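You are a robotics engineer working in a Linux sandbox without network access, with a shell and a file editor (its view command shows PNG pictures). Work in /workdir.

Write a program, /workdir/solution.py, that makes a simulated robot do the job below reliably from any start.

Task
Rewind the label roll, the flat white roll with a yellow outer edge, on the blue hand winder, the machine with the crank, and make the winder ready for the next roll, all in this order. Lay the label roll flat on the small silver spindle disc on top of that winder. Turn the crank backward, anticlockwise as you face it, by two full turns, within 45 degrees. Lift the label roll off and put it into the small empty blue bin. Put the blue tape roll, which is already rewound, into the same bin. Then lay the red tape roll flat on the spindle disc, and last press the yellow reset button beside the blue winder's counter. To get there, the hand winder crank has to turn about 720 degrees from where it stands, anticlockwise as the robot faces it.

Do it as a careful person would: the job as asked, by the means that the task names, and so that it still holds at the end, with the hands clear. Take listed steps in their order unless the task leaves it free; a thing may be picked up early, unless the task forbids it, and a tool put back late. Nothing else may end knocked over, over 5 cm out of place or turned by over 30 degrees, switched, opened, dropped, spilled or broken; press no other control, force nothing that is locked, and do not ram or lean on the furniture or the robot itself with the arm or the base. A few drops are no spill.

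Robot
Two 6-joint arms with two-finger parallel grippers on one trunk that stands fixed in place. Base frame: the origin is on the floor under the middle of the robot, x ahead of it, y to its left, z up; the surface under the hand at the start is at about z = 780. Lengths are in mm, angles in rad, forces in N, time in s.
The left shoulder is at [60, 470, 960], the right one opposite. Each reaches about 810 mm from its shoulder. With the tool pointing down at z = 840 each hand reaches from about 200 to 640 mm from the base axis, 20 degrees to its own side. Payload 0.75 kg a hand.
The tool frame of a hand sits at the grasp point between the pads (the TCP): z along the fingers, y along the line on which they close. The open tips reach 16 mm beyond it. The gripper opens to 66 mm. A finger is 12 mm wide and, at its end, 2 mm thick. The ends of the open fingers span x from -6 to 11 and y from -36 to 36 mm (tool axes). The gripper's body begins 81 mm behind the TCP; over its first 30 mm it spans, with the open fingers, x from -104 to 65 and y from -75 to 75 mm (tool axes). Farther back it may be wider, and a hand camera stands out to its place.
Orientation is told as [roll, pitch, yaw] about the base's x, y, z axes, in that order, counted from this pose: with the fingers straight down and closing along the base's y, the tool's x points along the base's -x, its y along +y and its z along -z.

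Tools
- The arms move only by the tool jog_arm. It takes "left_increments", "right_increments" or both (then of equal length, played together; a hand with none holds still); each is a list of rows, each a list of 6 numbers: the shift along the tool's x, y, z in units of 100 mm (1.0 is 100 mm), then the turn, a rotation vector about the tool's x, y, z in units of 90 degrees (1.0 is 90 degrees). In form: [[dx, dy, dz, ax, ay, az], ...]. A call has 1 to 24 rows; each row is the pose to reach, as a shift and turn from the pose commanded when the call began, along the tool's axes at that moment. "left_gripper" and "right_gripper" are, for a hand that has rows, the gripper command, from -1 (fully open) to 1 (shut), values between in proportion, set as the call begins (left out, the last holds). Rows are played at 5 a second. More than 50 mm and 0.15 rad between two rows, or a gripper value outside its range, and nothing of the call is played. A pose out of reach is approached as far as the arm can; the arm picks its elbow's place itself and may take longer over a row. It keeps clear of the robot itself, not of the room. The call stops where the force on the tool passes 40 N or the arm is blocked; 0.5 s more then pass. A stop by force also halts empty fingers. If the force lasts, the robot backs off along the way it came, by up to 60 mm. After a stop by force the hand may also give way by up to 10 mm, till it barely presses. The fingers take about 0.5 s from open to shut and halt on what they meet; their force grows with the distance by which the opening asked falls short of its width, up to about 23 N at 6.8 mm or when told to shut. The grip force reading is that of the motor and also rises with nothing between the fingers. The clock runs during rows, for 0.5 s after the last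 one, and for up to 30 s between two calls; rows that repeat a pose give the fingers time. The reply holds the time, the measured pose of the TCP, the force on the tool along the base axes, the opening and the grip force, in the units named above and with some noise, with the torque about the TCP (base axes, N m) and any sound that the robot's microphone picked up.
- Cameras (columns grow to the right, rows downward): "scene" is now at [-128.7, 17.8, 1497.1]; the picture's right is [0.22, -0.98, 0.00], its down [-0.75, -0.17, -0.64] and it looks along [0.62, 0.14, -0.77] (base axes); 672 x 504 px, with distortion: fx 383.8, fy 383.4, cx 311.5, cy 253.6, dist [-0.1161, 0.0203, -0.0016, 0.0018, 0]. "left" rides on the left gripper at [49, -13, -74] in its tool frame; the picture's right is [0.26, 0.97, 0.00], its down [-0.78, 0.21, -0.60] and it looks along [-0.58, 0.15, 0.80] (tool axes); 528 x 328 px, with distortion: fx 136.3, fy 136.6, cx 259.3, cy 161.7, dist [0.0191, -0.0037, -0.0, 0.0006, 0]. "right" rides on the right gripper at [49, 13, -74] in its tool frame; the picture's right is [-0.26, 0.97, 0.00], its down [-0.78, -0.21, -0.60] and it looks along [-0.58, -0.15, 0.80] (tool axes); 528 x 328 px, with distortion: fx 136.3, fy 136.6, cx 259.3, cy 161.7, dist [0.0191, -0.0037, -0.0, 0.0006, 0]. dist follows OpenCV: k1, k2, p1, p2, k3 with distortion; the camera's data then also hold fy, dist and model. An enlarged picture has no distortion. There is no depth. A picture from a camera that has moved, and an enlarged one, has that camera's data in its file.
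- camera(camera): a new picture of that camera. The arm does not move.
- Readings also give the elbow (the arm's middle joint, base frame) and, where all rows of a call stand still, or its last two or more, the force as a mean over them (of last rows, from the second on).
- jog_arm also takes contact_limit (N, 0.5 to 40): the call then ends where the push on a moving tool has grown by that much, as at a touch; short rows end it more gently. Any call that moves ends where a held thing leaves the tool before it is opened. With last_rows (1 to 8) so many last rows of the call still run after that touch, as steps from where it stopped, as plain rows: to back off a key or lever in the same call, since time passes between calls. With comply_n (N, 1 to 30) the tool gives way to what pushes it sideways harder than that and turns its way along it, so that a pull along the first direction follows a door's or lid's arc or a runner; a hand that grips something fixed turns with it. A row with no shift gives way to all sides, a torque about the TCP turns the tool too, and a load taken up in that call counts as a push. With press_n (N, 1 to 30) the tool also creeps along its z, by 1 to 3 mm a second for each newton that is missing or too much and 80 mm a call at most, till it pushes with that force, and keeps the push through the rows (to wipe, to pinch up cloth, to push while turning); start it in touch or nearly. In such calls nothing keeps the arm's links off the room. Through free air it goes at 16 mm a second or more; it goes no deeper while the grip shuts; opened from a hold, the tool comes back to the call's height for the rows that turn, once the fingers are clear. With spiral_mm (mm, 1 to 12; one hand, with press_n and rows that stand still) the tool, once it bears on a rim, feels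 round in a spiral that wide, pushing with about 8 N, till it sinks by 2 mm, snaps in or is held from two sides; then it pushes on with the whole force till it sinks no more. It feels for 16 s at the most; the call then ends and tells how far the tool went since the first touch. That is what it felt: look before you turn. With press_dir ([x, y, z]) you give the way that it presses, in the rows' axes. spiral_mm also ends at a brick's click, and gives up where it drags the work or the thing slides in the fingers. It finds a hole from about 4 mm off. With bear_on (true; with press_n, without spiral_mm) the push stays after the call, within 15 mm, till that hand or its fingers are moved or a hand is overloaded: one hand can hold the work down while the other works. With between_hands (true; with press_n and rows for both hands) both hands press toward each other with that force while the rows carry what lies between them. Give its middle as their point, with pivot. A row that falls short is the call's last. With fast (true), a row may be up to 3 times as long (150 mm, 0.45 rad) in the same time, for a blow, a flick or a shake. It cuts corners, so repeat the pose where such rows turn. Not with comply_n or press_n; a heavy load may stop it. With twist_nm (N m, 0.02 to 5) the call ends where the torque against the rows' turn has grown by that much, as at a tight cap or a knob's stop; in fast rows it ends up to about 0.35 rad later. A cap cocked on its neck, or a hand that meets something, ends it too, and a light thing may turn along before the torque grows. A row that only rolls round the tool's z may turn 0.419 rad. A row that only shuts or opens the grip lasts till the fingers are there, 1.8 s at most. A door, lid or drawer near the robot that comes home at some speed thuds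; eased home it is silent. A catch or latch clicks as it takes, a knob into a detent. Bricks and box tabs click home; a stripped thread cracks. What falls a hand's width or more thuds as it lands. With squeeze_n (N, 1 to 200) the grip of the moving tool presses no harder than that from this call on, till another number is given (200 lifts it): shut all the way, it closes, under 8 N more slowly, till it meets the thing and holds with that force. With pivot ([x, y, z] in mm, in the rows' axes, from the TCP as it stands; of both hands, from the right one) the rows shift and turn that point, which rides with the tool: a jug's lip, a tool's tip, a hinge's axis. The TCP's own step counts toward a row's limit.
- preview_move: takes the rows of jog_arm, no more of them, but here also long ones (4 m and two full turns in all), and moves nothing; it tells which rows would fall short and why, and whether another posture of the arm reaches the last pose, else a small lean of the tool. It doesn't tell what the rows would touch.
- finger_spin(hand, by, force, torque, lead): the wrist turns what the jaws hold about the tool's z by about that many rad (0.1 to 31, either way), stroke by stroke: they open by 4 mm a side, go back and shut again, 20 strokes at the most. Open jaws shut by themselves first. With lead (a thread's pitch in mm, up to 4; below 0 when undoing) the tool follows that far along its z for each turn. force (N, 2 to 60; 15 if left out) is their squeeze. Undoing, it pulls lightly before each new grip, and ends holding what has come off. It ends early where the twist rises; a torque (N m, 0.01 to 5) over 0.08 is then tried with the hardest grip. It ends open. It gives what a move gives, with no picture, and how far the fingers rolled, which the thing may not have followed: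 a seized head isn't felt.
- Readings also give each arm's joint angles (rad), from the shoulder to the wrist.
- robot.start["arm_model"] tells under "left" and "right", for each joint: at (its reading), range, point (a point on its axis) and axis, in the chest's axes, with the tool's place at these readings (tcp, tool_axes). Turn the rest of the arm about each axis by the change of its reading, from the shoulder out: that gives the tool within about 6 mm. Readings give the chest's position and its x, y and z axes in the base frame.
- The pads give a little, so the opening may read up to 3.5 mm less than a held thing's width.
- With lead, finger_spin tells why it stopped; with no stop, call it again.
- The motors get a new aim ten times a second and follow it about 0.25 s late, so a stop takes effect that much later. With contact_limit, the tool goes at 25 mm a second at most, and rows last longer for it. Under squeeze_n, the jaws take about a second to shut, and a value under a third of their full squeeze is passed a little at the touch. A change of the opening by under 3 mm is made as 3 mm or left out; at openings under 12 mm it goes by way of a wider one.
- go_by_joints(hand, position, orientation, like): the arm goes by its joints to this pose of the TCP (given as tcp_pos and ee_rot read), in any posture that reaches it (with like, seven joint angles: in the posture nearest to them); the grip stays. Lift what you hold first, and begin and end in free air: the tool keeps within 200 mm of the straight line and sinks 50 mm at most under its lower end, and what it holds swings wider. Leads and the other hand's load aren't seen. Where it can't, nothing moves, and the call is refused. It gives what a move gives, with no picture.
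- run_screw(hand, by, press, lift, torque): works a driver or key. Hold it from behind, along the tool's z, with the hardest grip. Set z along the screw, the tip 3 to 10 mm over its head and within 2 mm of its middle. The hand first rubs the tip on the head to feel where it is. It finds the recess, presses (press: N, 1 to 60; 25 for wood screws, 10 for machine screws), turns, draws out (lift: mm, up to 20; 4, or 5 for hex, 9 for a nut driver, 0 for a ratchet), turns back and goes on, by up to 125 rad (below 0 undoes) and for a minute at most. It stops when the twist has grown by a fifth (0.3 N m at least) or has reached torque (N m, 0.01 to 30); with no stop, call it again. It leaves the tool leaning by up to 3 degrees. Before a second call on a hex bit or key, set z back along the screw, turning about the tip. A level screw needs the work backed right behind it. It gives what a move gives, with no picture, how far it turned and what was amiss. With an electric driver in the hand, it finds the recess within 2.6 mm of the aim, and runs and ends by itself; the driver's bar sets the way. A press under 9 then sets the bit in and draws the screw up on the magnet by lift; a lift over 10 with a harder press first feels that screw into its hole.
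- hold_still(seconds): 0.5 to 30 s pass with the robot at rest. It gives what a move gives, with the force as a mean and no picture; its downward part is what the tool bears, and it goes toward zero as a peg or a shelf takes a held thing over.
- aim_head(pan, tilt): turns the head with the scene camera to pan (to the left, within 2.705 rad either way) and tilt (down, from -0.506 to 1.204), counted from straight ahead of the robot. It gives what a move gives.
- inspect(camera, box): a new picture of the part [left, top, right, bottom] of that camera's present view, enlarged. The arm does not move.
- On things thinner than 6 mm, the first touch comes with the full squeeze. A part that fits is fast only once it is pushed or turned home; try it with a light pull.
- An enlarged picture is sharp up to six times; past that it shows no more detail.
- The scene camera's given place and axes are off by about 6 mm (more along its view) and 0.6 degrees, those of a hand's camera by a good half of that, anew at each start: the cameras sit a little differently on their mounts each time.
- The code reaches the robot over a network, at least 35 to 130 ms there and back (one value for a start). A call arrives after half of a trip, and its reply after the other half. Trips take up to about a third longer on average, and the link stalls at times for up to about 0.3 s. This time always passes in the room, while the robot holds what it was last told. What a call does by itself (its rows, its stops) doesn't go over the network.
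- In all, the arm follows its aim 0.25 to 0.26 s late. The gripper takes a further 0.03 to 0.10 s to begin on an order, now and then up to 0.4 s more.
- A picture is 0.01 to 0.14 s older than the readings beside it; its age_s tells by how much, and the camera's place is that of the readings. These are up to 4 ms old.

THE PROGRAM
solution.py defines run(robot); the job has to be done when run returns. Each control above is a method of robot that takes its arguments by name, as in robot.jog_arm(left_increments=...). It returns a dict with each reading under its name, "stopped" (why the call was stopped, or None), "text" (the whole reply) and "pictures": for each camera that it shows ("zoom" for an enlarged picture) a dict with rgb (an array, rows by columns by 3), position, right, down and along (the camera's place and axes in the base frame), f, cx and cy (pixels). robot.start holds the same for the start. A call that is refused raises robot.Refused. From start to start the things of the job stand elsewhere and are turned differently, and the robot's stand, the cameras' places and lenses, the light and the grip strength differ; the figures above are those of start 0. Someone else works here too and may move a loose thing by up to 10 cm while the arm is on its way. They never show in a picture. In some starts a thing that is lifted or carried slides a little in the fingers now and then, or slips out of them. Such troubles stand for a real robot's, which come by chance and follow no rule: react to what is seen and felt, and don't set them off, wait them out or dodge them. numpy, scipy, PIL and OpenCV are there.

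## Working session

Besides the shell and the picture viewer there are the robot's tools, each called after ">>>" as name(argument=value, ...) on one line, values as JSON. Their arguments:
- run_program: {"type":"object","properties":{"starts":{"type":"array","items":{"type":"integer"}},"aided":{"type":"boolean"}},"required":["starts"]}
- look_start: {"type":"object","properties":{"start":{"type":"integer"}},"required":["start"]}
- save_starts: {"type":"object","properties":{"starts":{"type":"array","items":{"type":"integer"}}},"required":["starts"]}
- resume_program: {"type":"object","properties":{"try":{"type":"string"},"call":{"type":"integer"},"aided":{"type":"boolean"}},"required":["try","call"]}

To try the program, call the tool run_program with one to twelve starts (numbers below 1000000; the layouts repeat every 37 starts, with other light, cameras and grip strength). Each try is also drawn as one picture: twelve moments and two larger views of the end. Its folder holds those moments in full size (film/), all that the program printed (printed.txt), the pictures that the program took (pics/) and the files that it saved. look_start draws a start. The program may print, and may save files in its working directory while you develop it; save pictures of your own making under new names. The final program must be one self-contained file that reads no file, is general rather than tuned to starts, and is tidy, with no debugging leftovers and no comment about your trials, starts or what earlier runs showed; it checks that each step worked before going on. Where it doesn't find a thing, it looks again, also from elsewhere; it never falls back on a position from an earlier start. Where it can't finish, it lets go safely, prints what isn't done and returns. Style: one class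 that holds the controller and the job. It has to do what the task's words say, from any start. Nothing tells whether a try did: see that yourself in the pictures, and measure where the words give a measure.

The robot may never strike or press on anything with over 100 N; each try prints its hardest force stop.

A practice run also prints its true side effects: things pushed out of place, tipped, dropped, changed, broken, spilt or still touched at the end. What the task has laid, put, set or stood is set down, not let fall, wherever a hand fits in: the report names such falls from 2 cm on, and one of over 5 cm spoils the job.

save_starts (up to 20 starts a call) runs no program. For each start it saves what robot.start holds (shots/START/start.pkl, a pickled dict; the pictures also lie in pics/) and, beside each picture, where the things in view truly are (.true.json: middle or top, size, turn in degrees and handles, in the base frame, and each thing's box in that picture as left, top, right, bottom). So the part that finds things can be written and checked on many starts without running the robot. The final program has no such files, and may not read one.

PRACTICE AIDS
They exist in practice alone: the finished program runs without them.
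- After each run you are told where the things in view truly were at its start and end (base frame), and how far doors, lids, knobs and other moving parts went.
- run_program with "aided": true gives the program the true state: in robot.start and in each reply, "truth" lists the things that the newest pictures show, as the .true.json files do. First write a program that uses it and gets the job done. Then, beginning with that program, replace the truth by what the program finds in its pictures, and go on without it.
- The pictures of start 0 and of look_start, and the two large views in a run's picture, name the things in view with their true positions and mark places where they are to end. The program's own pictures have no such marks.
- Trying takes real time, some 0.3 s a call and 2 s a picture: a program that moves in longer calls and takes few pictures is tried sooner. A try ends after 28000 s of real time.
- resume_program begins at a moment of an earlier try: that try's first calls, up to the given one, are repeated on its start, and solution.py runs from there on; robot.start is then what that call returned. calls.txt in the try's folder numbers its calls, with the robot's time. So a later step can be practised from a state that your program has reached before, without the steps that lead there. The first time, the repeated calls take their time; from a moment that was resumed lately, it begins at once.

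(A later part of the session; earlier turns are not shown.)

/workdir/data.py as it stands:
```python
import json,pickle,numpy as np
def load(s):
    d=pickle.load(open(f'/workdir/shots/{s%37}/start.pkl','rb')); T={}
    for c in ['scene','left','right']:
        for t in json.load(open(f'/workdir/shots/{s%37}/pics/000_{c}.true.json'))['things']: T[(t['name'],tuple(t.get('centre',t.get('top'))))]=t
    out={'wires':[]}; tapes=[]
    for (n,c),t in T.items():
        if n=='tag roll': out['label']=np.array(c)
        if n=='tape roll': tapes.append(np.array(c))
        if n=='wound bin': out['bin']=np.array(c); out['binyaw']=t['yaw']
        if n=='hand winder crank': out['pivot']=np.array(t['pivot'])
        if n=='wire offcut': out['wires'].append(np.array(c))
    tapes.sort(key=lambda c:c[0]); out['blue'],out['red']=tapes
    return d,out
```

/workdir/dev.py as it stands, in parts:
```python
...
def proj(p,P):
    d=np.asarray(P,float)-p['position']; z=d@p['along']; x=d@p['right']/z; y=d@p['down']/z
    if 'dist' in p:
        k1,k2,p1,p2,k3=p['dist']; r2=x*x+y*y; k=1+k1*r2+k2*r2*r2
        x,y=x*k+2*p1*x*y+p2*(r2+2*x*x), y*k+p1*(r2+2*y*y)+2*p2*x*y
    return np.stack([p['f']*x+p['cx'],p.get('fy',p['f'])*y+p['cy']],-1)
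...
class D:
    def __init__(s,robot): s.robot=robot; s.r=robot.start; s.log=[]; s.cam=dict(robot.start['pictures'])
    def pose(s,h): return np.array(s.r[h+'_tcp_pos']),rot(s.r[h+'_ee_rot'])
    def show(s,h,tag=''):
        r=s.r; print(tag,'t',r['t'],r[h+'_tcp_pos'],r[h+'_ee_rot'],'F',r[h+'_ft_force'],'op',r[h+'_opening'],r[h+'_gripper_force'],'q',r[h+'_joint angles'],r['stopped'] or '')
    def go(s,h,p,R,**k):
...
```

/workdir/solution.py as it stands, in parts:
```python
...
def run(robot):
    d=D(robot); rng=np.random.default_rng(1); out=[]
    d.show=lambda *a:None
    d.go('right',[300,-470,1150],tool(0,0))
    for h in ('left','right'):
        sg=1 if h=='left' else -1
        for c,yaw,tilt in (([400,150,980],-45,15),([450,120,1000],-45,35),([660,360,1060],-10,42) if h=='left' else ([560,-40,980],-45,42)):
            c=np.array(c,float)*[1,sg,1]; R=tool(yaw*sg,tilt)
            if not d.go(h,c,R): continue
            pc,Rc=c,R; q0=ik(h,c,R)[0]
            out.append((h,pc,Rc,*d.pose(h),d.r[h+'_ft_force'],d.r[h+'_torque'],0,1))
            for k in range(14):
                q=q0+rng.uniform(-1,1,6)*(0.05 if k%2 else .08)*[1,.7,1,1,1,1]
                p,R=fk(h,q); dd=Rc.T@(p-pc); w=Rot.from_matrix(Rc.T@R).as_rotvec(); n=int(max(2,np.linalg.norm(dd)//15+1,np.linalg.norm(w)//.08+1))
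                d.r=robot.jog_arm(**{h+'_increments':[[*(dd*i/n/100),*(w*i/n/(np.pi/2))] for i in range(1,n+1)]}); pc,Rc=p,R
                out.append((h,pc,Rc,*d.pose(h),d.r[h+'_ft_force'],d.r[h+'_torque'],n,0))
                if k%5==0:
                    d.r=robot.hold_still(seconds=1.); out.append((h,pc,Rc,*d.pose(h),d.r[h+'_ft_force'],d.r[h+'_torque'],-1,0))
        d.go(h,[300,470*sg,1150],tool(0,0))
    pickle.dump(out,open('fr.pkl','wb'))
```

View /workdir/v/a.png

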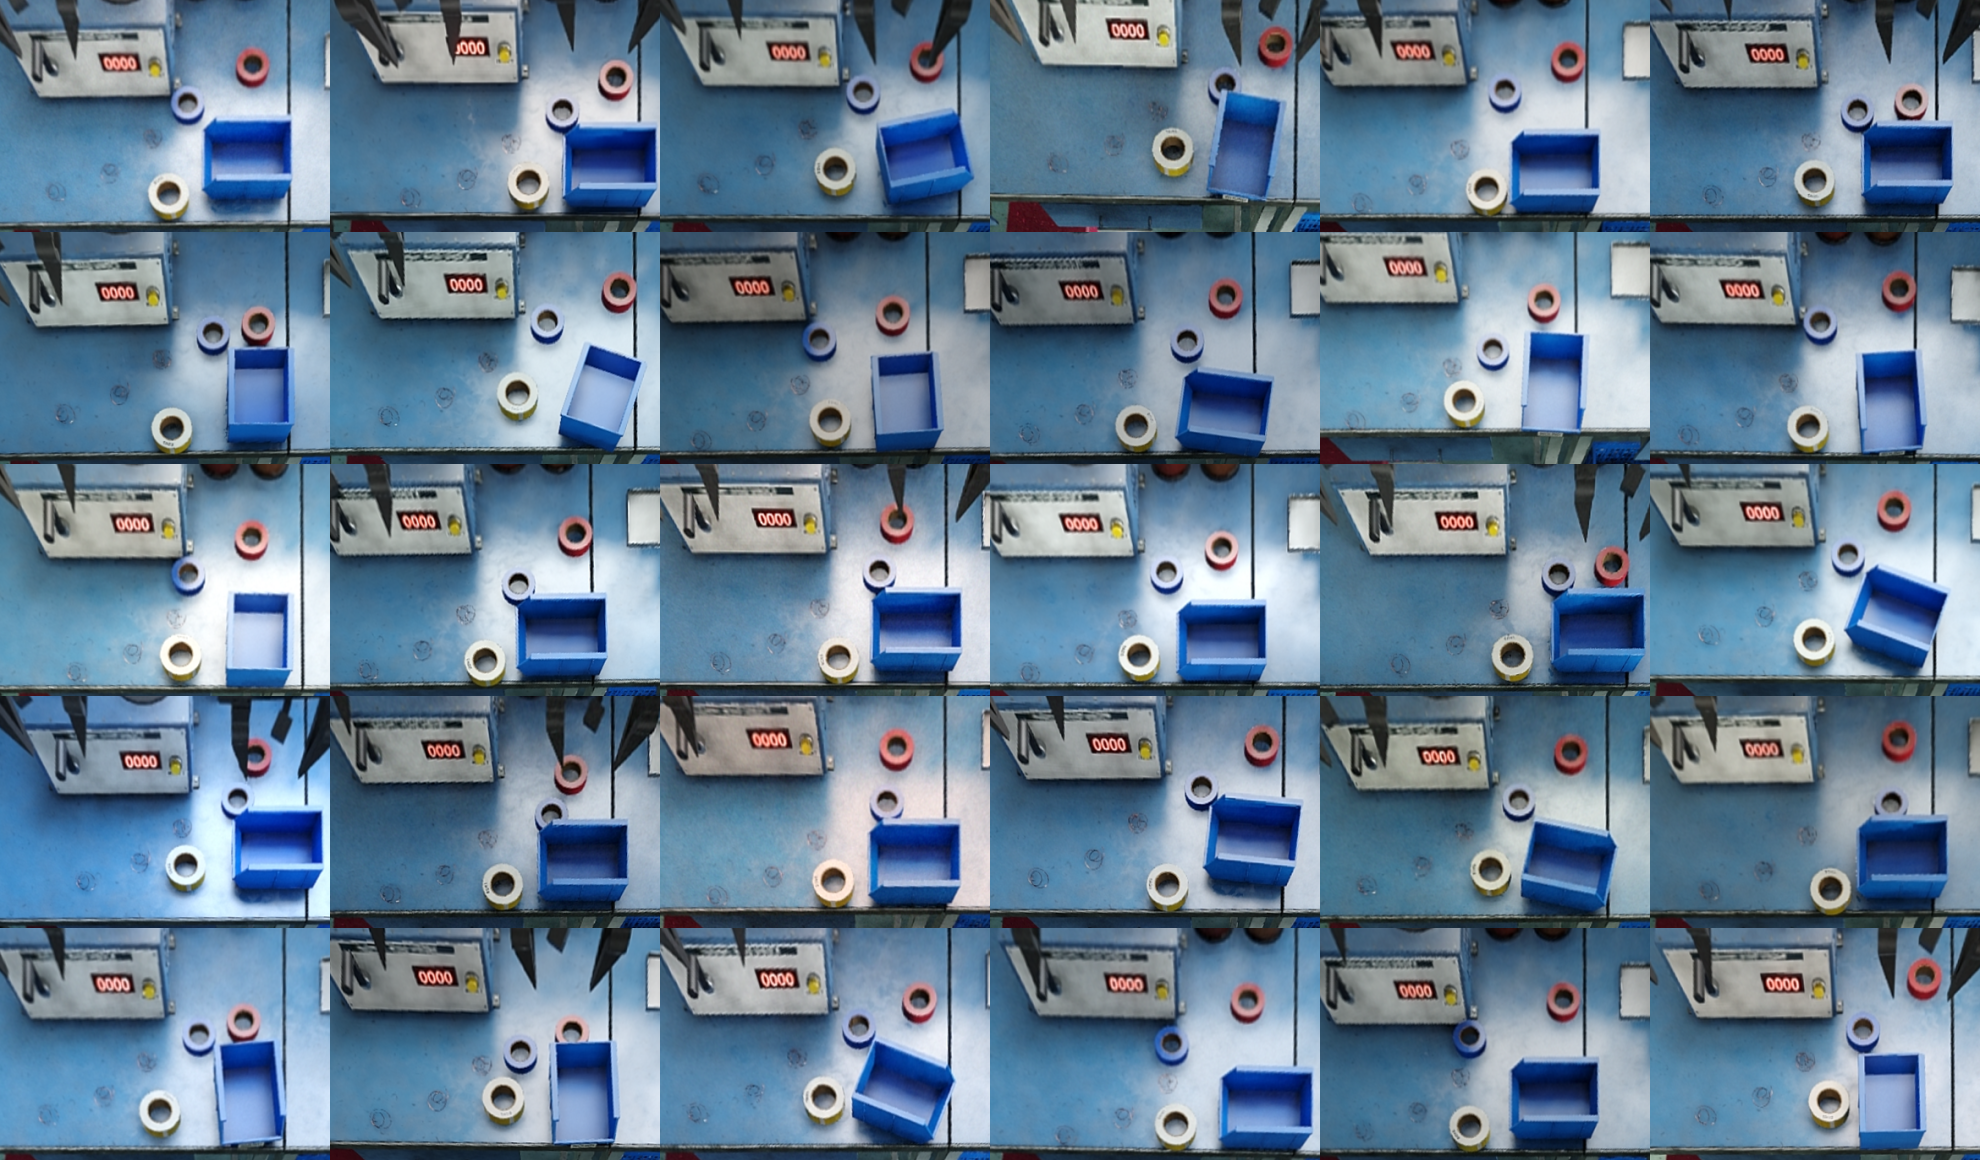

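```bash
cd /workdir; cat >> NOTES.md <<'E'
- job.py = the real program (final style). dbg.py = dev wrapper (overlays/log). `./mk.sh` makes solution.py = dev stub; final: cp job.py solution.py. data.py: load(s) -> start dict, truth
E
cat > job.py <<'E'
"""Rewind the label roll on the hand winder and make the winder ready for the next roll.

Things are found by fitting 3D edge and colour models to the scene camera's pictures. The same
models, seen by a hand's camera, tell where that hand truly is. Lengths are in mm, angles in rad.
"""
from collections import namedtuple

import cv2
import numpy as np
from scipy.spatial.transform import Rotation

Pose = namedtuple("Pose", "p R")
Solid = namedtuple("Solid", "p R half bore")  # a box, or with a bore a tube along its z
Model = namedtuple("Model", "edges probes")  # rows of (point, tangent) and of (point, colour)
Roll = namedtuple("Roll", "radius core hole height colour depth")  # depth: of the fingertips
Grasp = namedtuple("Grasp", "hand pose gap cost")

X, Y, Z = np.eye(3)
DEG = np.pi / 180
TABLE = 780.0
BLUE, RED, YELLOW, BROWN, PALE, DARK = range(6)

# The arms.
HANDS = ("left", "right")
FINGERS_DOWN = np.diag([-1.0, 1.0, -1.0])
UPPER_ARM, FOREARM, WRIST, ELBOW_OFFSET = 305.9, 300.0, 199.7, 0.1974
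REACH = 598.0  # of the wrist, from the shoulder
SAG = np.array([0.0, -21.8, -7.3, 0.0, -2.0, 0.0]) / 1000  # aim less reading, at each joint
FRICTION = np.array([3.2, 18.8, 8.0, 3.4, 5.0, 3.0]) / 1000  # half of each joint's dead band
FULL_GAP = 66.0
FINGER = np.array([(x, y, z) for z, xs, ys in ((16, (-3, 11), (0, 2)), (0, (-11, 13), (0, 8)),
                                               (-22, (-23, 16), (2, 17)), (-48, (-38, 21), (4, 27)),
                                               (-81, (-32, 14), (6, 26)))
                   for x in xs for y in ys], float)
HAND_BOXES = (((-38, 20), (-75, -38, 0, 38, 75), (-81, -111)),  # finger rail
              ((44, 65), (-22, 22), (-72, -92)),  # hand camera
              ((-70, -106), (-22, 22), (-81, -125)),  # camera bracket
              ((-25, 25), (-30, 30), (-140, -185, -230)))  # wrist

ROLLS = {"label roll": Roll(47.6, 30.0, 27.0, 26.0, YELLOW, 17.0),
         "blue tape roll": Roll(39.6, 25.0, 21.8, 19.0, BLUE, 13.5),
         "red tape roll": Roll(39.6, 25.0, 21.8, 19.0, RED, 13.5)}

# The winder, counted from the table under the crank's hub; x leads into the machine.
HUB = np.array([0.0, 0.0, 85.0])
CRANK_RADIUS, HANDLE_RADIUS, HANDLE_END, HANDLE_ROOT = 55.0, 9.2, -95.0, -33.0
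DISC, DISC_RADIUS, PIN_HEIGHT = np.array([111.0, 0.0, 164.0]), 35.0, 28.0
BUTTON, BUTTON_RADIUS, BUTTON_TRAVEL = np.array([-19.0, -225.0, 80.0]), 11.5, 6.0
HOUSING = ((1, 216), (-260, 80), (0, 150))
BENCH = ((-300, 330), (-700, 250))
KEEP_OUT = (((85, 200), (-215, -145), (360, 430)),  # pulley
            ((175, 197), (-211, -189), (150, 430)),  # its post
            ((195, 340), (-500, -280), (0, 100)),  # wire spools
            ((-65, 340), (240, 800), (0, 280)),  # the machine to the left
            ((-25, 340), (-1200, -730), (0, 260)),  # the machine to the right
            ((0, 140), (-740, -630), (0, 45)))  # its tray

# The bin, counted from the table under its middle; x leads to its low front.
BIN_FLOOR, BIN_HEIGHT = 5.0, 70.0


class Retry(Exception):
    """A step went wrong and can be tried again after a new look."""


class GiveUp(Exception):
    """The job cannot be finished."""


# ---------------------------------------------------------------------------------- geometry

def unit(v):
    return v / np.maximum(np.linalg.norm(v, axis=-1, keepdims=True), 1e-9)


def turn(vector):
    return Rotation.from_rotvec(vector).as_matrix()


def turn_of(R):
    return Rotation.from_matrix(R).as_rotvec()


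def about(axis, angle):
    return turn(np.multiply.outer(angle, axis))


def align(a, b):
    """The least turn that takes the direction a to b."""
    return turn(unit(np.cross(a, b)) * np.arccos(np.clip(a @ b, -1, 1)))


def tool_axes(yaw, tilt):
    """Fingers closing level, and tilted forward from straight down in the direction yaw."""
    return about(Z, yaw) @ about(Y, -tilt) @ FINGERS_DOWN


def to_base(frame, points):
    return points @ frame.R.T + frame.p


def to_local(frame, points):
    return (points - frame.p) @ frame.R


def grid(*axes):
    return np.stack(np.meshgrid(*axes, indexing="ij"), -1).reshape(-1, len(axes)).astype(float)


def box(frame, xs, ys, zs):
    low, high = np.sort([xs, ys, zs], axis=1).T
    return Solid(to_base(frame, (low + high) / 2), frame.R, (high - low) / 2, None)


def tube(a, b, radius, bore=0.0):
    half = np.array([radius, radius, np.linalg.norm(b - a) / 2])
    return Solid((a + b) / 2, align(Z, unit(b - a)), half, bore)


def clearance(points, solids, cap=40.0):
    """The signed distance from each point to the nearest solid, up to cap."""
    flat = points.reshape(-1, 3)
    nearest = np.full(len(flat), cap)
    low, high = flat.min(0, initial=np.inf), flat.max(0, initial=-np.inf)
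    for solid in solids:
        extent = np.abs(solid.R) @ solid.half + cap
        if (solid.p - extent > high).any() or (solid.p + extent < low).any():
            continue
        near = np.flatnonzero((np.abs(flat - solid.p) < extent).all(1))
        q = np.abs(to_local(solid, flat[near]))
        if solid.bore is None:
            q = q - solid.half
        else:
            r = np.hypot(q[:, 0], q[:, 1])
            radial = np.maximum(r - solid.half[0], solid.bore - r) if solid.bore else r - solid.half[0]
            q = np.stack([radial, q[:, 2] - solid.half[2]], 1)
        distance = np.linalg.norm(np.maximum(q, 0), axis=1) + np.minimum(q.max(1), 0)
        nearest[near] = np.minimum(nearest[near], distance)
    return nearest.reshape(points.shape[:-1])


# ------------------------------------------------------------------------------------ models

def circle(centre, radius, count=40, axis=Z):
    a = (np.arange(count) + 0.5) * 2 * np.pi / count
    R = align(Z, axis)
    out, along = np.c_[np.cos(a), np.sin(a), 0 * a], np.c_[-np.sin(a), np.cos(a), 0 * a]
    return np.hstack([centre + radius * out @ R.T, along @ R.T])


def polyline(corners, step=8.0):
    corners, rows = np.array(corners, float), []
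    for a, b in zip(corners, corners[1:]):
        count = max(1, round(np.linalg.norm(b - a) / step))
        points = a + np.outer((np.arange(count) + 0.5) / count, b - a)
        rows.append(np.hstack([points, np.tile(unit(b - a), (count, 1))]))
    return np.vstack(rows)


def panel(x, ys, zs, step=8.0):
    return polyline([(x, ys[i], zs[j]) for i, j in ((0, 0), (1, 0), (1, 1), (0, 1), (0, 0))], step)


def flanks(a, b, radius_a, radius_b, eye, step=5.0):
    """The two outlines of a cylinder or cone from a to b, as seen from eye."""
    axis = unit(b - a)
    view = eye - a - axis * ((eye - a) @ axis)
    cos = min(radius_a / max(np.linalg.norm(view), 1e-6), 0.9)
    outs = [cos * unit(view) + s * np.sqrt(1 - cos ** 2) * unit(np.cross(axis, view)) for s in (1, -1)]
    return np.vstack([polyline([a + radius_a * out, b + radius_b * out], step) for out in outs])


def painted(points, colour):
    return np.c_[points[:, :3], np.full(len(points), colour)]


def roll_solid(roll, pose):
    return Solid(pose.p, pose.R, np.array([roll.radius, roll.radius, roll.height / 2]), roll.hole)


def roll_model(roll, eye):
    top = Z * roll.height / 2 * (1 if eye[2] >= 0 else -1)
    edges = [circle(top, roll.radius, 48), circle(top, roll.core, 32), circle(top, roll.hole, 24),
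             circle(-top, roll.radius, 40), circle(-top, roll.hole, 20),
             flanks(-top, top, roll.radius, roll.radius, eye)]
    face = PALE if roll.colour == YELLOW else roll.colour
    probes = [painted(circle(0 * Z, roll.radius, 32), roll.colour),
              painted(circle(0.4 * top, roll.hole, 28), BROWN),
              painted(circle(top, (roll.radius + roll.core) / 2, 12), face)]
    return Model(np.vstack(edges), np.vstack(probes))


def bin_solids(pose):
    solids = [box(pose, (-100, -96), (-69, 69), (0, BIN_HEIGHT))]
    for s in (1, -1):
        solids += [box(pose, (-100, 76), (64 * s, 69 * s), (0, 62)),
                   box(pose, (76, 99), (64 * s, 69 * s), (20, 47)),
                   box(pose, (-100, 68), (61 * s, 73 * s), (64, BIN_HEIGHT))]
    front = Pose(to_base(pose, np.array([77.0, 0, BIN_FLOOR])), pose.R @ about(Y, 0.48))
    return solids + [box(front, (0, 4), (-69, 69), (0, 41))]


def bin_model(eye):
    edges = [polyline([(-100, -73, 70), (-100, 73, 70)]), polyline([(-96, -61, 70), (-96, 61, 70)]),
             polyline([(100, -70, 40), (100, 70, 40)]), polyline([(95, -64, 40), (95, 64, 40)])]
    probes = [grid([-98], np.arange(-50, 51, 20), [25, 50]), grid([88], np.arange(-50, 51, 20), [22])]
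    for s in (1, -1):
        edges += [polyline([(-100, 73 * s, 70), (68, 73 * s, 70), (68, 61 * s, 70), (-96, 61 * s, 70)]),
                  polyline([(68, 68 * s, 66), (100, 68 * s, 40), (79, 69 * s, 0), (-100, 69 * s, 0),
                            (-100, 69 * s, 64)], 12)]
        probes.append(grid(np.arange(-80, 61, 20), [66 * s], [25, 48]))
    return Model(np.vstack(edges), painted(np.vstack(probes), BLUE))


def handle_place(angle):
    """The crank handle's axis; the angle counts anticlockwise from the top."""
    return HUB + CRANK_RADIUS * np.array([0, np.sin(angle), np.cos(angle)])


def handle_model(angle, eye):
    end, root = (handle_place(angle) + x * X for x in (HANDLE_END, HANDLE_ROOT))
    edges = [circle(end, HANDLE_RADIUS, 20, X), flanks(end, root, HANDLE_RADIUS, HANDLE_RADIUS, eye)]
    return Model(np.vstack(edges), painted(circle(end, HANDLE_RADIUS / 2, 8, X), DARK))


def winder_model(eye):
    (front, back), (right, left), (_, top) = HOUSING
    edges = [panel(0, (-250, 70), (10, 140), 10), panel(0, (-200, 20), (124, 136), 12),
             panel(-4, (-194, -106), (66, 102), 6), circle(BUTTON, BUTTON_RADIUS, 16, X),
             polyline([(front, left, 0), (front, left, top), (back, left, top), (back, right, top),
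                       (front, right, top), (front, right, 0)], 14),
             circle(DISC, DISC_RADIUS, 48), circle(DISC - 12 * Z, DISC_RADIUS, 32),
             flanks(DISC, DISC + PIN_HEIGHT * Z, 5.8, 3.0, eye, 4),
             circle(np.array([107.0, -170, top + 3]), 70, 40)]
    probes = [painted(grid([-4], np.arange(-180, -119, 12), [74, 95]), RED),
              painted(circle(BUTTON, 5, 8, X), YELLOW), painted(circle(DISC, 20, 8), PALE),
              painted(grid([0], [-80, -50, 45], [30, 70, 110]), PALE)]
    return Model(np.vstack(edges), np.vstack(probes))


def placed(model, pose):
    edges, probes = model
    return Model(np.hstack([to_base(pose, edges[:, :3]), edges[:, 3:] @ pose.R.T]),
                 np.c_[to_base(pose, probes[:, :3]), probes[:, 3]])


def joined(*models):
    return Model(*(np.vstack(parts) for parts in zip(*models)))


def finger_points(gap):
    return np.stack([(FINGER + Y * gap / 2) * [1, s, 1] for s in (1, -1)])


# ------------------------------------------------------------------------------------ the job

class WinderJob:
    """The controller of both arms, their sight and planning, and the steps of the job."""

    def __init__(self, robot):
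        self.robot = robot
        self.reply = robot.start
        self.random = np.random.default_rng(0)
        chest = np.array(robot.start["chest position"])
        self.shoulder = {h: chest + robot.start["arm_model"][h]["point"][1] for h in HANDS}
        self.aim = {h: self.reading(h) for h in HANDS}  # the commanded pose
        self.trim = {h: np.zeros(6) for h in HANDS}  # learnt part of the joints' sag
        self.shift = {h: np.zeros(3) for h in HANDS}  # true place less the read one
        self.twist = {h: np.eye(3) for h in HANDS}  # true axes in the read ones
        self.twist_doubt = {h: np.diag((np.array([2.0, 2.0, 4.5]) * DEG) ** 2) for h in HANDS}
        self.held = {h: None for h in HANDS}  # a roll's name, and its pose in the tool's frame
        self.winder = self.bin = None
        self.crank = 0.0
        self.rolls = {}
        self.litter = []

    # -------------------------------------------------------------------------------- motion

    def reading(self, hand):
        R = Rotation.from_euler("xyz", self.reply[hand + "_ee_rot"]).as_matrix() @ FINGERS_DOWN
        return Pose(np.array(self.reply[hand + "_tcp_pos"], float), R)

    def pose(self, hand):
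        """Where the tool truly is, as far as its camera has shown."""
        p, R = self.reading(hand)
        return Pose(p + self.shift[hand], R @ self.twist[hand])

    def as_read(self, hand, pose):
        return Pose(pose.p - self.shift[hand], pose.R @ self.twist[hand].T)

    def gap(self, hand):
        return self.reply[hand + "_opening"]

    def joints(self, hand, pose):
        """The joint angles, elbow up, of one pose or many, and the wrist's reach."""
        w = pose.p - WRIST * pose.R[..., 2] - self.shoulder[hand]
        reach = np.linalg.norm(w, axis=-1)
        d = np.clip(reach, 100, UPPER_ARM + FOREARM - 0.5)
        waist = np.arctan2(w[..., 1], w[..., 0])
        lift = np.arccos((UPPER_ARM ** 2 + d ** 2 - FOREARM ** 2) / (2 * UPPER_ARM * d))
        shoulder = np.arccos(w[..., 2] / reach) - lift - ELBOW_OFFSET
        bend = np.arccos((d ** 2 - UPPER_ARM ** 2 - FOREARM ** 2) / (2 * UPPER_ARM * FOREARM))
        elbow = bend + ELBOW_OFFSET
        M = np.swapaxes(about(Z, waist) @ about(Y, shoulder + elbow), -1, -2) @ pose.R
        wrist = [np.arctan2(M[..., 1, 2], M[..., 0, 2]), np.arccos(np.clip(M[..., 2, 2], -1, 1)),
                 np.arctan2(M[..., 2, 1], -M[..., 2, 0])]
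        return np.stack([waist, shoulder, elbow, *wrist], -1), reach

    def forward(self, hand, q):
        q = np.moveaxis(q, -1, 0)
        upper = about(Z, q[0]) @ about(Y, q[1] + ELBOW_OFFSET)
        fore = about(Z, q[0]) @ about(Y, q[1] + q[2])
        R = fore @ about(Z, q[3]) @ about(Y, q[4]) @ about(Z, q[5])
        p = UPPER_ARM * upper[..., 2] + FOREARM * fore[..., 2] + WRIST * R[..., 2]
        return Pose(self.shoulder[hand] + p, R)

    def joints_now(self, hand):
        return self.joints(hand, self.reading(hand))[0]

    def joints_for(self, hand, pose):
        return self.joints(hand, self.as_read(hand, pose))[0]

    def row_counts(self, hand, path, step):
        """How many rows each leg of a joint path needs at step mm a row."""
        p, R = self.forward(hand, path)
        turns = np.linalg.norm(turn_of(np.swapaxes(R[:-1], 1, 2) @ R[1:]), axis=1)
        turns = np.maximum(turns, np.abs(np.diff(path, axis=0)).max(1) / 1.3)
        return np.maximum(np.linalg.norm(np.diff(p, axis=0), axis=1) / step,
                          turns / min(0.11, step / 130))

    def jog(self, hand, rows, **options):
        self.reply = self.robot.jog_arm(**{hand + "_increments": np.asarray(rows).tolist()}, **options)
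        if self.reply["stopped"]:
            self.aim[hand], self.trim[hand] = self.reading(hand), np.zeros(6)
            raise Retry(self.reply["stopped"])

    def follow(self, hand, path, step, free=True):
        """Runs a joint path, aiming each joint ahead by its sag and its friction."""
        now = self.joints_now(hand)
        path = np.vstack([now, path])
        along = np.r_[0, np.cumsum(self.row_counts(hand, path, step) + 1e-6)]
        marks = np.linspace(0, along[-1], int(np.ceil(along[-1])) + 1)
        path = np.stack([np.interp(marks, along, column) for column in path.T], 1)
        aims = [self.joints(hand, self.aim[hand])[0]]
        bias = SAG + self.trim[hand]
        slack = np.clip((aims[0] - now - bias) / FRICTION, -1, 1)
        for before, q in zip(path, path[1:]):
            slack = np.clip(slack + (q - before) / 0.001, -1, 1)
            aim = q + bias + FRICTION * slack
            count = int(np.ceil(self.row_counts(hand, np.array([aims[-1], aim]), 42)[0] / 1.1 + 1e-6))
            aims += list(np.linspace(aims[-1], aim, count + 1)[1:])
        for first in range(1, len(aims), 24):
            p, R = self.forward(hand, np.array(aims[first:first + 24]))
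            start = self.aim[hand]
            self.jog(hand, np.hstack([to_local(start, p) / 100, turn_of(start.R.T @ R) / (np.pi / 2)]))
            self.aim[hand] = Pose(p[-1], R[-1])
        if free:
            error = (path[-1] - self.joints_now(hand)) * (np.abs(slack) == 1)
            self.trim[hand] = np.clip(self.trim[hand] + 0.5 * error, -0.04, 0.04)

    def line(self, hand, start, end):
        """The joint path of a straight move between two true poses."""
        t = np.linspace(0, 1, 9)[1:, None]
        poses = Pose(start.p + t * (end.p - start.p), start.R @ turn(t * turn_of(start.R.T @ end.R)))
        return self.joints_for(hand, poses)

    def move(self, hand, goal, step=15.0, within=None, free=True):
        """Moves straight to a true pose; with a tolerance, corrects till it is there."""
        for _ in range(4):
            self.follow(hand, self.line(hand, self.pose(hand), goal), step, free)
            if within is None or np.linalg.norm(self.pose(hand).p - goal.p) < within:
                return

    def move_by(self, hand, offset, **options):
        p, R = self.pose(hand)
        self.move(hand, Pose(p + offset, R), **options)

    def set_gap(self, hand, gap):
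        command = float(np.clip(1 - 2 * gap / FULL_GAP, -1, 1))
        self.jog(hand, np.zeros((1, 6)), **{hand + "_gripper": command})

    def within_reach(self, hand, pose):
        """The pose, drawn back toward the shoulder as far as the arm's length demands."""
        back = unit((self.shoulder[hand] - pose.p) * [1, 1, 0])
        p = pose.p + np.arange(0, 300, 5)[:, None] * back
        reach = self.joints(hand, self.as_read(hand, Pose(p, pose.R)))[1]
        return Pose(p[np.argmax(reach < REACH)], pose.R)

    def travel(self, hand, goal):
        """Goes up, across and down to a pose, as low as leaves the hand and its load clear."""
        start, solids, best = self.pose(hand), self.solids(), None
        for height in np.arange(TABLE + 60, TABLE + 341, 20):
            for draw_back in (0, 60, 140):
                ends = []
                for end in (start, goal):
                    back = unit((self.shoulder[hand] - end.p) * [1, 1, 0])
                    far = np.linalg.norm((end.p - self.shoulder[hand])[:2]) > 380
                    p = end.p + Z * max(0, height - end.p[2]) + back * draw_back * far
                    ends.append(self.within_reach(hand, Pose(p, end.R)))
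                legs = [self.line(hand, start, ends[0]),
                        np.linspace(*(self.joints_for(hand, end) for end in ends), 30)[1:],
                        self.line(hand, ends[1], goal)]
                path = np.vstack([self.joints_now(hand), *legs])
                p, R = self.forward(hand, path)
                poses = Pose(p + self.shift[hand], R @ self.twist[hand])
                points = self.spread(poses, self.outline(hand))
                room = np.minimum(clearance(points, solids, 45), points[..., 2] - TABLE).min(1)
                off_ends = np.minimum(room[0] + 0.3 * np.linalg.norm(p - p[0], axis=1),
                                      room[-1] + 0.3 * np.linalg.norm(p - p[-1], axis=1))
                short = np.maximum(np.minimum(35, off_ends) - room, 0).max()
                cost = short ** 2 + np.linalg.norm(np.diff(p, axis=0), axis=1).sum() / 20
                if best is None or cost < best[0]:
                    best = cost, path[1:]
        self.follow(hand, best[1], 32)
        self.twist_doubt[hand] = self.twist_doubt[hand] + np.eye(3) * (0.8 * DEG) ** 2

    def park(self, hand):
        """Takes a hand out of the scene camera's way; a held roll stays level."""
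        side = np.sign(self.shoulder[hand][1])
        R = tool_axes(0.2 * side, 15 * DEG)
        if self.held[hand]:
            R = self.level(self.held[hand][1], 0.2 * side)
        goal = Pose(self.shoulder[hand] + [250, 50 * side, 60], R)
        if np.linalg.norm(self.pose(hand).p - goal.p) > 40:
            self.travel(hand, goal)
        if not self.held[hand]:
            self.restate_aim(hand, self.as_read(hand, goal))

    def restate_aim(self, hand, pose):
        """A move by the joints, after which the commanded pose is known exactly."""
        angles = Rotation.from_matrix(pose.R @ FINGERS_DOWN).as_euler("xyz")
        try:
            self.reply = self.robot.go_by_joints(hand=hand, position=pose.p.tolist(),
                                                 orientation=angles.tolist(),
                                                 like=self.reply[hand + "_joint angles"])
        except self.robot.Refused:
            return
        self.aim[hand] = self.reading(hand) if self.reply["stopped"] else pose
        self.trim[hand] = np.zeros(6)

    # ------------------------------------------------------------------------------ pictures

    def picture(self, camera, region=None):
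        """A picture with its edge and colour maps; a hand's is placed where the hand truly is."""
        if region is None:
            reply = self.robot.camera(camera=camera)
        else:
            reply = self.robot.inspect(camera=camera, box=[int(round(v)) for v in region])
        shot = dict(reply["pictures"]["zoom" if region is not None else camera])
        frame = Pose(np.array(shot["position"], float),
                     np.stack([shot["right"], shot["down"], shot["along"]], 1))
        shot["mask"] = np.ones(shot["rgb"].shape[:2], np.float32)
        shot["frame"] = frame
        if camera in HANDS:
            read, true = self.reading(camera), self.pose(camera)
            shot["frame"] = Pose(to_base(true, to_local(read, frame.p)), true.R @ read.R.T @ frame.R)
            for finger in finger_points(self.gap(camera)):
                self.blank(shot, to_base(true, finger))
        self.add_maps(shot)
        return shot

    @staticmethod
    def add_maps(shot):
        rgb = shot["rgb"].astype(np.float32) / 255
        shot["tone"] = cv2.GaussianBlur(np.sqrt(rgb), (0, 0), 0.8)
        gx, gy = (cv2.Sobel(shot["tone"], cv2.CV_32F, i, 1 - i) / 8 for i in (1, 0))
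        power = (gx * gx + gy * gy).sum(2)
        floor = 0.010 ** 2 + 5 * np.median(power)
        shot["edges"] = np.dstack([(gx * gx - gy * gy).sum(2), (2 * gx * gy).sum(2)]) / (
            power + floor)[..., None]
        r, g, b = np.moveaxis(cv2.GaussianBlur(rgb, (0, 0), 0.8) + 0.02, 2, 0)
        high, low = np.maximum(np.maximum(r, g), b), np.minimum(np.minimum(r, g), b)
        ramps = (((b - np.maximum(r, g)) / b, 0.3, 0.55), ((r - np.maximum(g, b)) / r, 0.08, 0.4),
                 ((np.minimum(r, g) - b) / high, 0.25, 0.55),
                 (np.minimum((r - b) / (r + b), g / r - 0.5), -0.08, 0.08),
                 (np.minimum(low / high, high + 0.4), 0.65, 0.85),
                 (np.minimum(low / high, 1.05 - high), 0.5, 0.75))
        shot["colours"] = np.dstack([np.clip((v - a) / (z - a), 0, 1) for v, a, z in ramps])

    @staticmethod
    def project(shot, points):
        q = to_local(shot["frame"], points)
        depth = np.maximum(q[..., 2], 1.0)
        x, y = np.clip(q[..., 0] / depth, -9, 9), np.clip(q[..., 1] / depth, -9, 9)
        if "dist" in shot:
            k1, k2, p1, p2, k3 = shot["dist"]
            r2 = np.minimum(x * x + y * y, 2 * (shot["cx"] / shot["f"]) ** 2)
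            k = 1 + r2 * (k1 + r2 * (k2 + r2 * k3))
            x, y = (x * k + 2 * p1 * x * y + p2 * (r2 + 2 * x * x),
                    y * k + 2 * p2 * x * y + p1 * (r2 + 2 * y * y))
        return np.stack([shot["f"] * x + shot["cx"], shot.get("fy", shot["f"]) * y + shot["cy"]], -1)

    @staticmethod
    def sample(image, pixels):
        """The image's values at a 2D array of pixels, and zero outside it."""
        return cv2.remap(image, pixels.astype(np.float32), None, cv2.INTER_LINEAR)

    def blank(self, shot, points):
        """Marks what lies behind a convex body as not to be used."""
        pixels = np.clip(self.project(shot, points), -2000, 2000).astype(np.int32)
        hull = cv2.convexHull(pixels)
        cv2.fillConvexPoly(shot["mask"], hull, 0)
        cv2.polylines(shot["mask"], [hull], True, 0, 7)

    def zoom(self, points):
        """An enlarged scene picture that holds all these points."""
        height, width = self.overview["rgb"].shape[:2]
        pixels = self.project(self.overview, points)
        low, high = pixels.min(0) - 6, pixels.max(0) + 6
        size = np.array([width, height]) * np.clip(((high - low) / [width, height]).max(), 1 / 5, 1)
        corner = np.clip((low + high - size) / 2, 0, [width, height] - size)
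        return self.picture("scene", np.r_[corner, corner + size])

    def in_sight(self, shot, points, solids):
        """Which points lie in the picture and are hidden by none of the solids."""
        eye = shot["frame"].p
        rays = points[:, None] + unit(eye - points)[:, None] * np.arange(2, 260, 2.5)[:, None]
        before_eye = np.arange(2, 260, 2.5) < np.linalg.norm(eye - points, axis=1)[:, None]
        hidden = ((clearance(rays, solids, 1.0) < -0.9) & before_eye).any(1)
        return ~hidden & (self.sample(shot["mask"], self.project(shot, points)[None])[0] > 0.9)

    def visible(self, shot, model, solids):
        return Model(*(rows[self.in_sight(shot, rows[:, :3], solids)] if len(rows) else rows
                       for rows in model))

    def match(self, shot, model, pivot, moves, blur=0.0):
        """How well edges and colours fit, for each of the model's shifts and turns about pivot."""
        edges = shot["edges"] * shot["mask"][..., None]
        if blur:
            edges = cv2.GaussianBlur(edges, (0, 0), blur) * np.sqrt(1 + (blur / 1.5) ** 2)
        scores = []
        for part in np.array_split(moves, 1 + len(moves) // 1500):
            Rt, centre = np.swapaxes(turn(part[:, 3:]), 1, 2), pivot + part[:, None, :3]
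            points = (model.edges[:, :3] - pivot) @ Rt + centre
            pixels = self.project(shot, points)
            t = self.project(shot, points + model.edges[:, 3:] @ Rt) - pixels
            a, b = np.moveaxis(self.sample(edges, pixels), -1, 0)
            tx, ty = t[..., 0], t[..., 1]
            agree = (a * (ty * ty - tx * tx) - b * 2 * tx * ty) / (tx * tx + ty * ty + 1e-9)
            colour = np.zeros(len(part))
            if len(model.probes):
                pixels = self.project(shot, (model.probes[:, :3] - pivot) @ Rt + centre)
                found = self.sample(shot["colours"], pixels)
                colour = found[:, np.arange(len(model.probes)), model.probes[:, 3].astype(int)].mean(1)
            scores.append(np.c_[agree.mean(1), colour])
        return np.vstack(scores)

    def search(self, shot, model, pivot, moves, jitter, weight=np.zeros((6, 6))):
        """Breeds the best of the tried moves, ever finer; weight holds the moves near zero."""
        distance = np.median(np.linalg.norm(model.edges[:, :3] - shot["frame"].p, axis=1))
        for scale in (1.0, 0.7, 0.45, 0.3, 0.15):
            blur = min(0.5 * scale * jitter[:3].max() * shot["f"] / distance, 5.0)
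            score = self.match(shot, model, pivot, moves, blur) @ [1, 0.6]
            best = moves[np.argsort(0.006 * ((moves @ weight) * moves).sum(1) - score)[:60]]
            young = np.repeat(best, 16, 0)
            moves = np.vstack([best, young + self.random.normal(size=young.shape) * jitter * scale * 0.7])
        return best[0]

    def refine(self, shot, model, pivot, move, weight):
        """Draws the model onto the nearest edges; gives the move and its covariance."""
        def moved(m, points):
            return self.project(shot, (points - pivot) @ turn(m[3:]).T + pivot + m[:3])

        points, index = model.edges[:, :3], np.arange(len(model.edges))
        steps = np.diag([0.05] * 3 + [0.0005] * 3)
        for width in (4.0, 3.0, 2.0, 2.0):
            pixels = moved(move, points)
            normal = unit(moved(move, points + model.edges[:, 3:]) - pixels)[:, ::-1] * [1, -1]
            offsets = np.arange(-width - 1, width + 1.1, 0.5)
            tones = self.sample(shot["tone"], pixels[:, None] + offsets[:, None] * normal[:, None])
            slope = np.linalg.norm(tones[:, 2:] - tones[:, :-2], axis=2)
            before, here, after = slope[:, :-2], slope[:, 1:-1], slope[:, 2:]
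            merit = ((here >= before) & (here > after) & (here > 0.015)) * np.sqrt(here) * np.exp(
                -0.5 * (offsets[2:-2] / width) ** 2)
            k = merit.argmax(1)
            a, b, c = before[index, k], here[index, k], after[index, k]
            found = offsets[k + 2] + 0.25 * (a - c) / np.minimum(a - 2 * b + c, -1e-9)
            target = pixels + found[:, None] * normal
            for _ in range(3):
                errors = [((moved(move + d, points) - target) * normal).sum(1) for d in (0, *steps)]
                J = (np.array(errors[1:]) - errors[0]).T / np.diag(steps)
                trust = (merit.max(1) > 0) / (1 + (errors[0] / (width / 2.5)) ** 2) ** 2
                information = J.T @ (J * trust[:, None]) + weight
                move = move - np.linalg.solve(information, J.T @ (trust * errors[0]) + weight @ move)
        return move, np.linalg.inv(information)

    def locate(self, shot, build, pose, doubt, others=(), wide=True):
        """Fits one thing near a pose; gives its pose and how well its edges and colours fit.

        build(pose, eye) gives the thing's model, in the base frame, and its solids.
        """
        doubt = np.maximum(doubt, 1e-4)
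        weight, eye, move = np.diag(doubt ** -2.0), shot["frame"].p, np.zeros(6)
        for stage in ("search", "refine", "judge")[0 if wide else 1:]:
            now = Pose(pose.p + move[:3], turn(move[3:]) @ pose.R)
            model, solids = build(now, eye)
            model = self.visible(shot, model, [*solids, *others])
            if len(model.edges) < 20:
                return now, np.zeros(2)
            if stage == "judge":
                return now, self.match(shot, model, now.p, np.zeros((1, 6)))[0]
            back = turn(-move[3:])
            model = placed(model, Pose(pose.p - back @ now.p, back))
            if stage == "search":
                moves = self.random.normal(size=(2500, 6)) * doubt
                move = self.search(shot, model, pose.p, moves, doubt / 2, weight)
            else:
                move = self.refine(shot, model, pose.p, move, weight)[0]

    # ------------------------------------------------------------------------------ the room

    @staticmethod
    def roll_builder(name):
        roll = ROLLS[name]
        return lambda pose, eye: (placed(roll_model(roll, to_local(pose, eye)), pose),
                                  [roll_solid(roll, pose)])

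    @staticmethod
    def build_bin(pose, eye):
        model = placed(bin_model(to_local(pose, eye)), pose)
        return model, bin_solids(pose)

    def build_winder(self, pose, eye):
        return placed(winder_model(to_local(pose, eye)), pose), self.winder_solids(pose)

    def winder_solids(self, pose):
        handle = handle_place(self.crank)
        tubes = ((DISC - 12 * Z, DISC, DISC_RADIUS), (DISC, DISC + PIN_HEIGHT * Z, 3.5),
                 (BUTTON, BUTTON * [0, 1, 1], BUTTON_RADIUS), (HUB - 28 * X, handle - 28 * X, 7.0),
                 (HUB - 20 * X, HUB, 13.0),
                 (handle + HANDLE_END * X, handle + HANDLE_ROOT * X, HANDLE_RADIUS))
        return [box(pose, *HOUSING)] + [tube(to_base(pose, a), to_base(pose, b), r) for a, b, r in tubes]

    def solids(self, but=None):
        """All that the hands must keep clear of, the table aside."""
        solids = [box(Pose(np.zeros(3), np.eye(3)), (-300, 170), (-700, 700), (600, 835))]  # own deck
        if self.winder:
            solids += self.winder_solids(self.winder) + [box(self.winder, *b) for b in KEEP_OUT]
        if self.bin:
            solids += bin_solids(self.bin)
        solids += [roll_solid(ROLLS[name], pose) for name, pose in self.rolls.items() if name != but]
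        return solids + self.litter

    def sweep(self, shot, model, places, yaws=(0.0,), count=3, apart=45.0):
        """The best few distinct poses for an upright model among these places."""
        rows = grid(np.arange(len(places)), yaws)
        moves = np.c_[places[rows[:, 0].astype(int)], np.outer(rows[:, 1], Z)]
        distance = np.linalg.norm(places.mean(0) - shot["frame"].p)
        score = self.match(shot, model, np.zeros(3), moves, 3.0 * shot["f"] / distance) @ [1, 1]
        poses = []
        for _ in range(count):
            best = moves[score.argmax()]
            poses.append(Pose(best[:3], turn(best[3:])))
            near = np.linalg.norm(moves[:, :3] - best[:3], axis=1) < apart
            score[near & (np.cos(moves[:, 5] - best[5]) > 0.5)] = -9
        return poses

    def find_winder(self):
        shot = self.overview
        model = winder_model(shot["frame"].p - [600, 300, TABLE])
        places = grid(np.arange(400, 800, 8), np.arange(-100, 600, 8), [TABLE])
        guesses = self.sweep(shot, Model(model.edges[::3], model.probes), places,
                             np.arange(-24, 25, 8) * DEG, 2)
        doubt = np.array([8, 8, 0, 0, 0, 4 * DEG])
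        pose, score = max((self.locate(shot, self.build_winder, guess, doubt) for guess in guesses),
                          key=lambda fit: fit[1].sum())
        close = self.zoom(to_base(pose, grid((-100, 220), (-260, 80), (0, 200))))
        pose, score = self.locate(close, self.build_winder, pose, doubt / 2)
        return pose if score[0] > 0.35 and score[1] > 0.5 else None

    def find_crank(self, shot, angles, pose=None):
        """The one among these angles at which the handle is seen best, and how well."""
        pose, scores = pose or self.winder, []
        eye = to_local(pose, shot["frame"].p)
        for angle in angles:
            model = placed(handle_model(angle, eye), pose)
            scores.append(self.match(shot, model, pose.p, np.zeros((1, 6)))[0] @ [1, 0.3])
        return angles[np.argmax(scores)], max(scores)

    def find_bin(self, shot):
        places = to_base(self.winder, grid(*(np.arange(a, b, 10) for a, b in BENCH), [0]))
        blue = cv2.GaussianBlur(shot["colours"][..., BLUE], (0, 0), shot["f"] / 25)
        blue = self.sample(blue, self.project(shot, places + 35 * Z)[None])[0]
        model = bin_model(None)
        guesses = self.sweep(shot, Model(model.edges[model.edges[:, 2] > 38][::2], model.probes),
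                             places[np.argsort(-blue)[:500]], np.arange(0, 360, 8) * DEG, 3)
        guesses.append(Pose(guesses[0].p, guesses[0].R @ about(Z, np.pi)))
        doubt = np.array([7, 7, 0, 0, 0, 4 * DEG])
        pose, score = max((self.locate(shot, self.build_bin, guess, doubt) for guess in guesses),
                          key=lambda fit: fit[1] @ [1, 0.3])
        return pose if score[0] > 0.3 else None

    def resting_places(self, roll):
        """Where the middle of a roll may be when it lies flat: bench, bin, winder and disc."""
        bench = to_base(self.winder, grid(*(np.arange(a, b, 6) for a, b in BENCH), [0]))
        bench = bench[clearance(bench + 10 * Z, [box(self.winder, *HOUSING)]) > 30]
        top = grid(*(np.arange(a, b, 6) for a, b in HOUSING[:2]), [HOUSING[2][1] + 1])
        top[np.linalg.norm((top - DISC)[:, :2], axis=1) < DISC_RADIUS, 2] = DISC[2]
        if self.bin:
            bench[[self.in_bin(p) for p in bench], 2] += BIN_FLOOR
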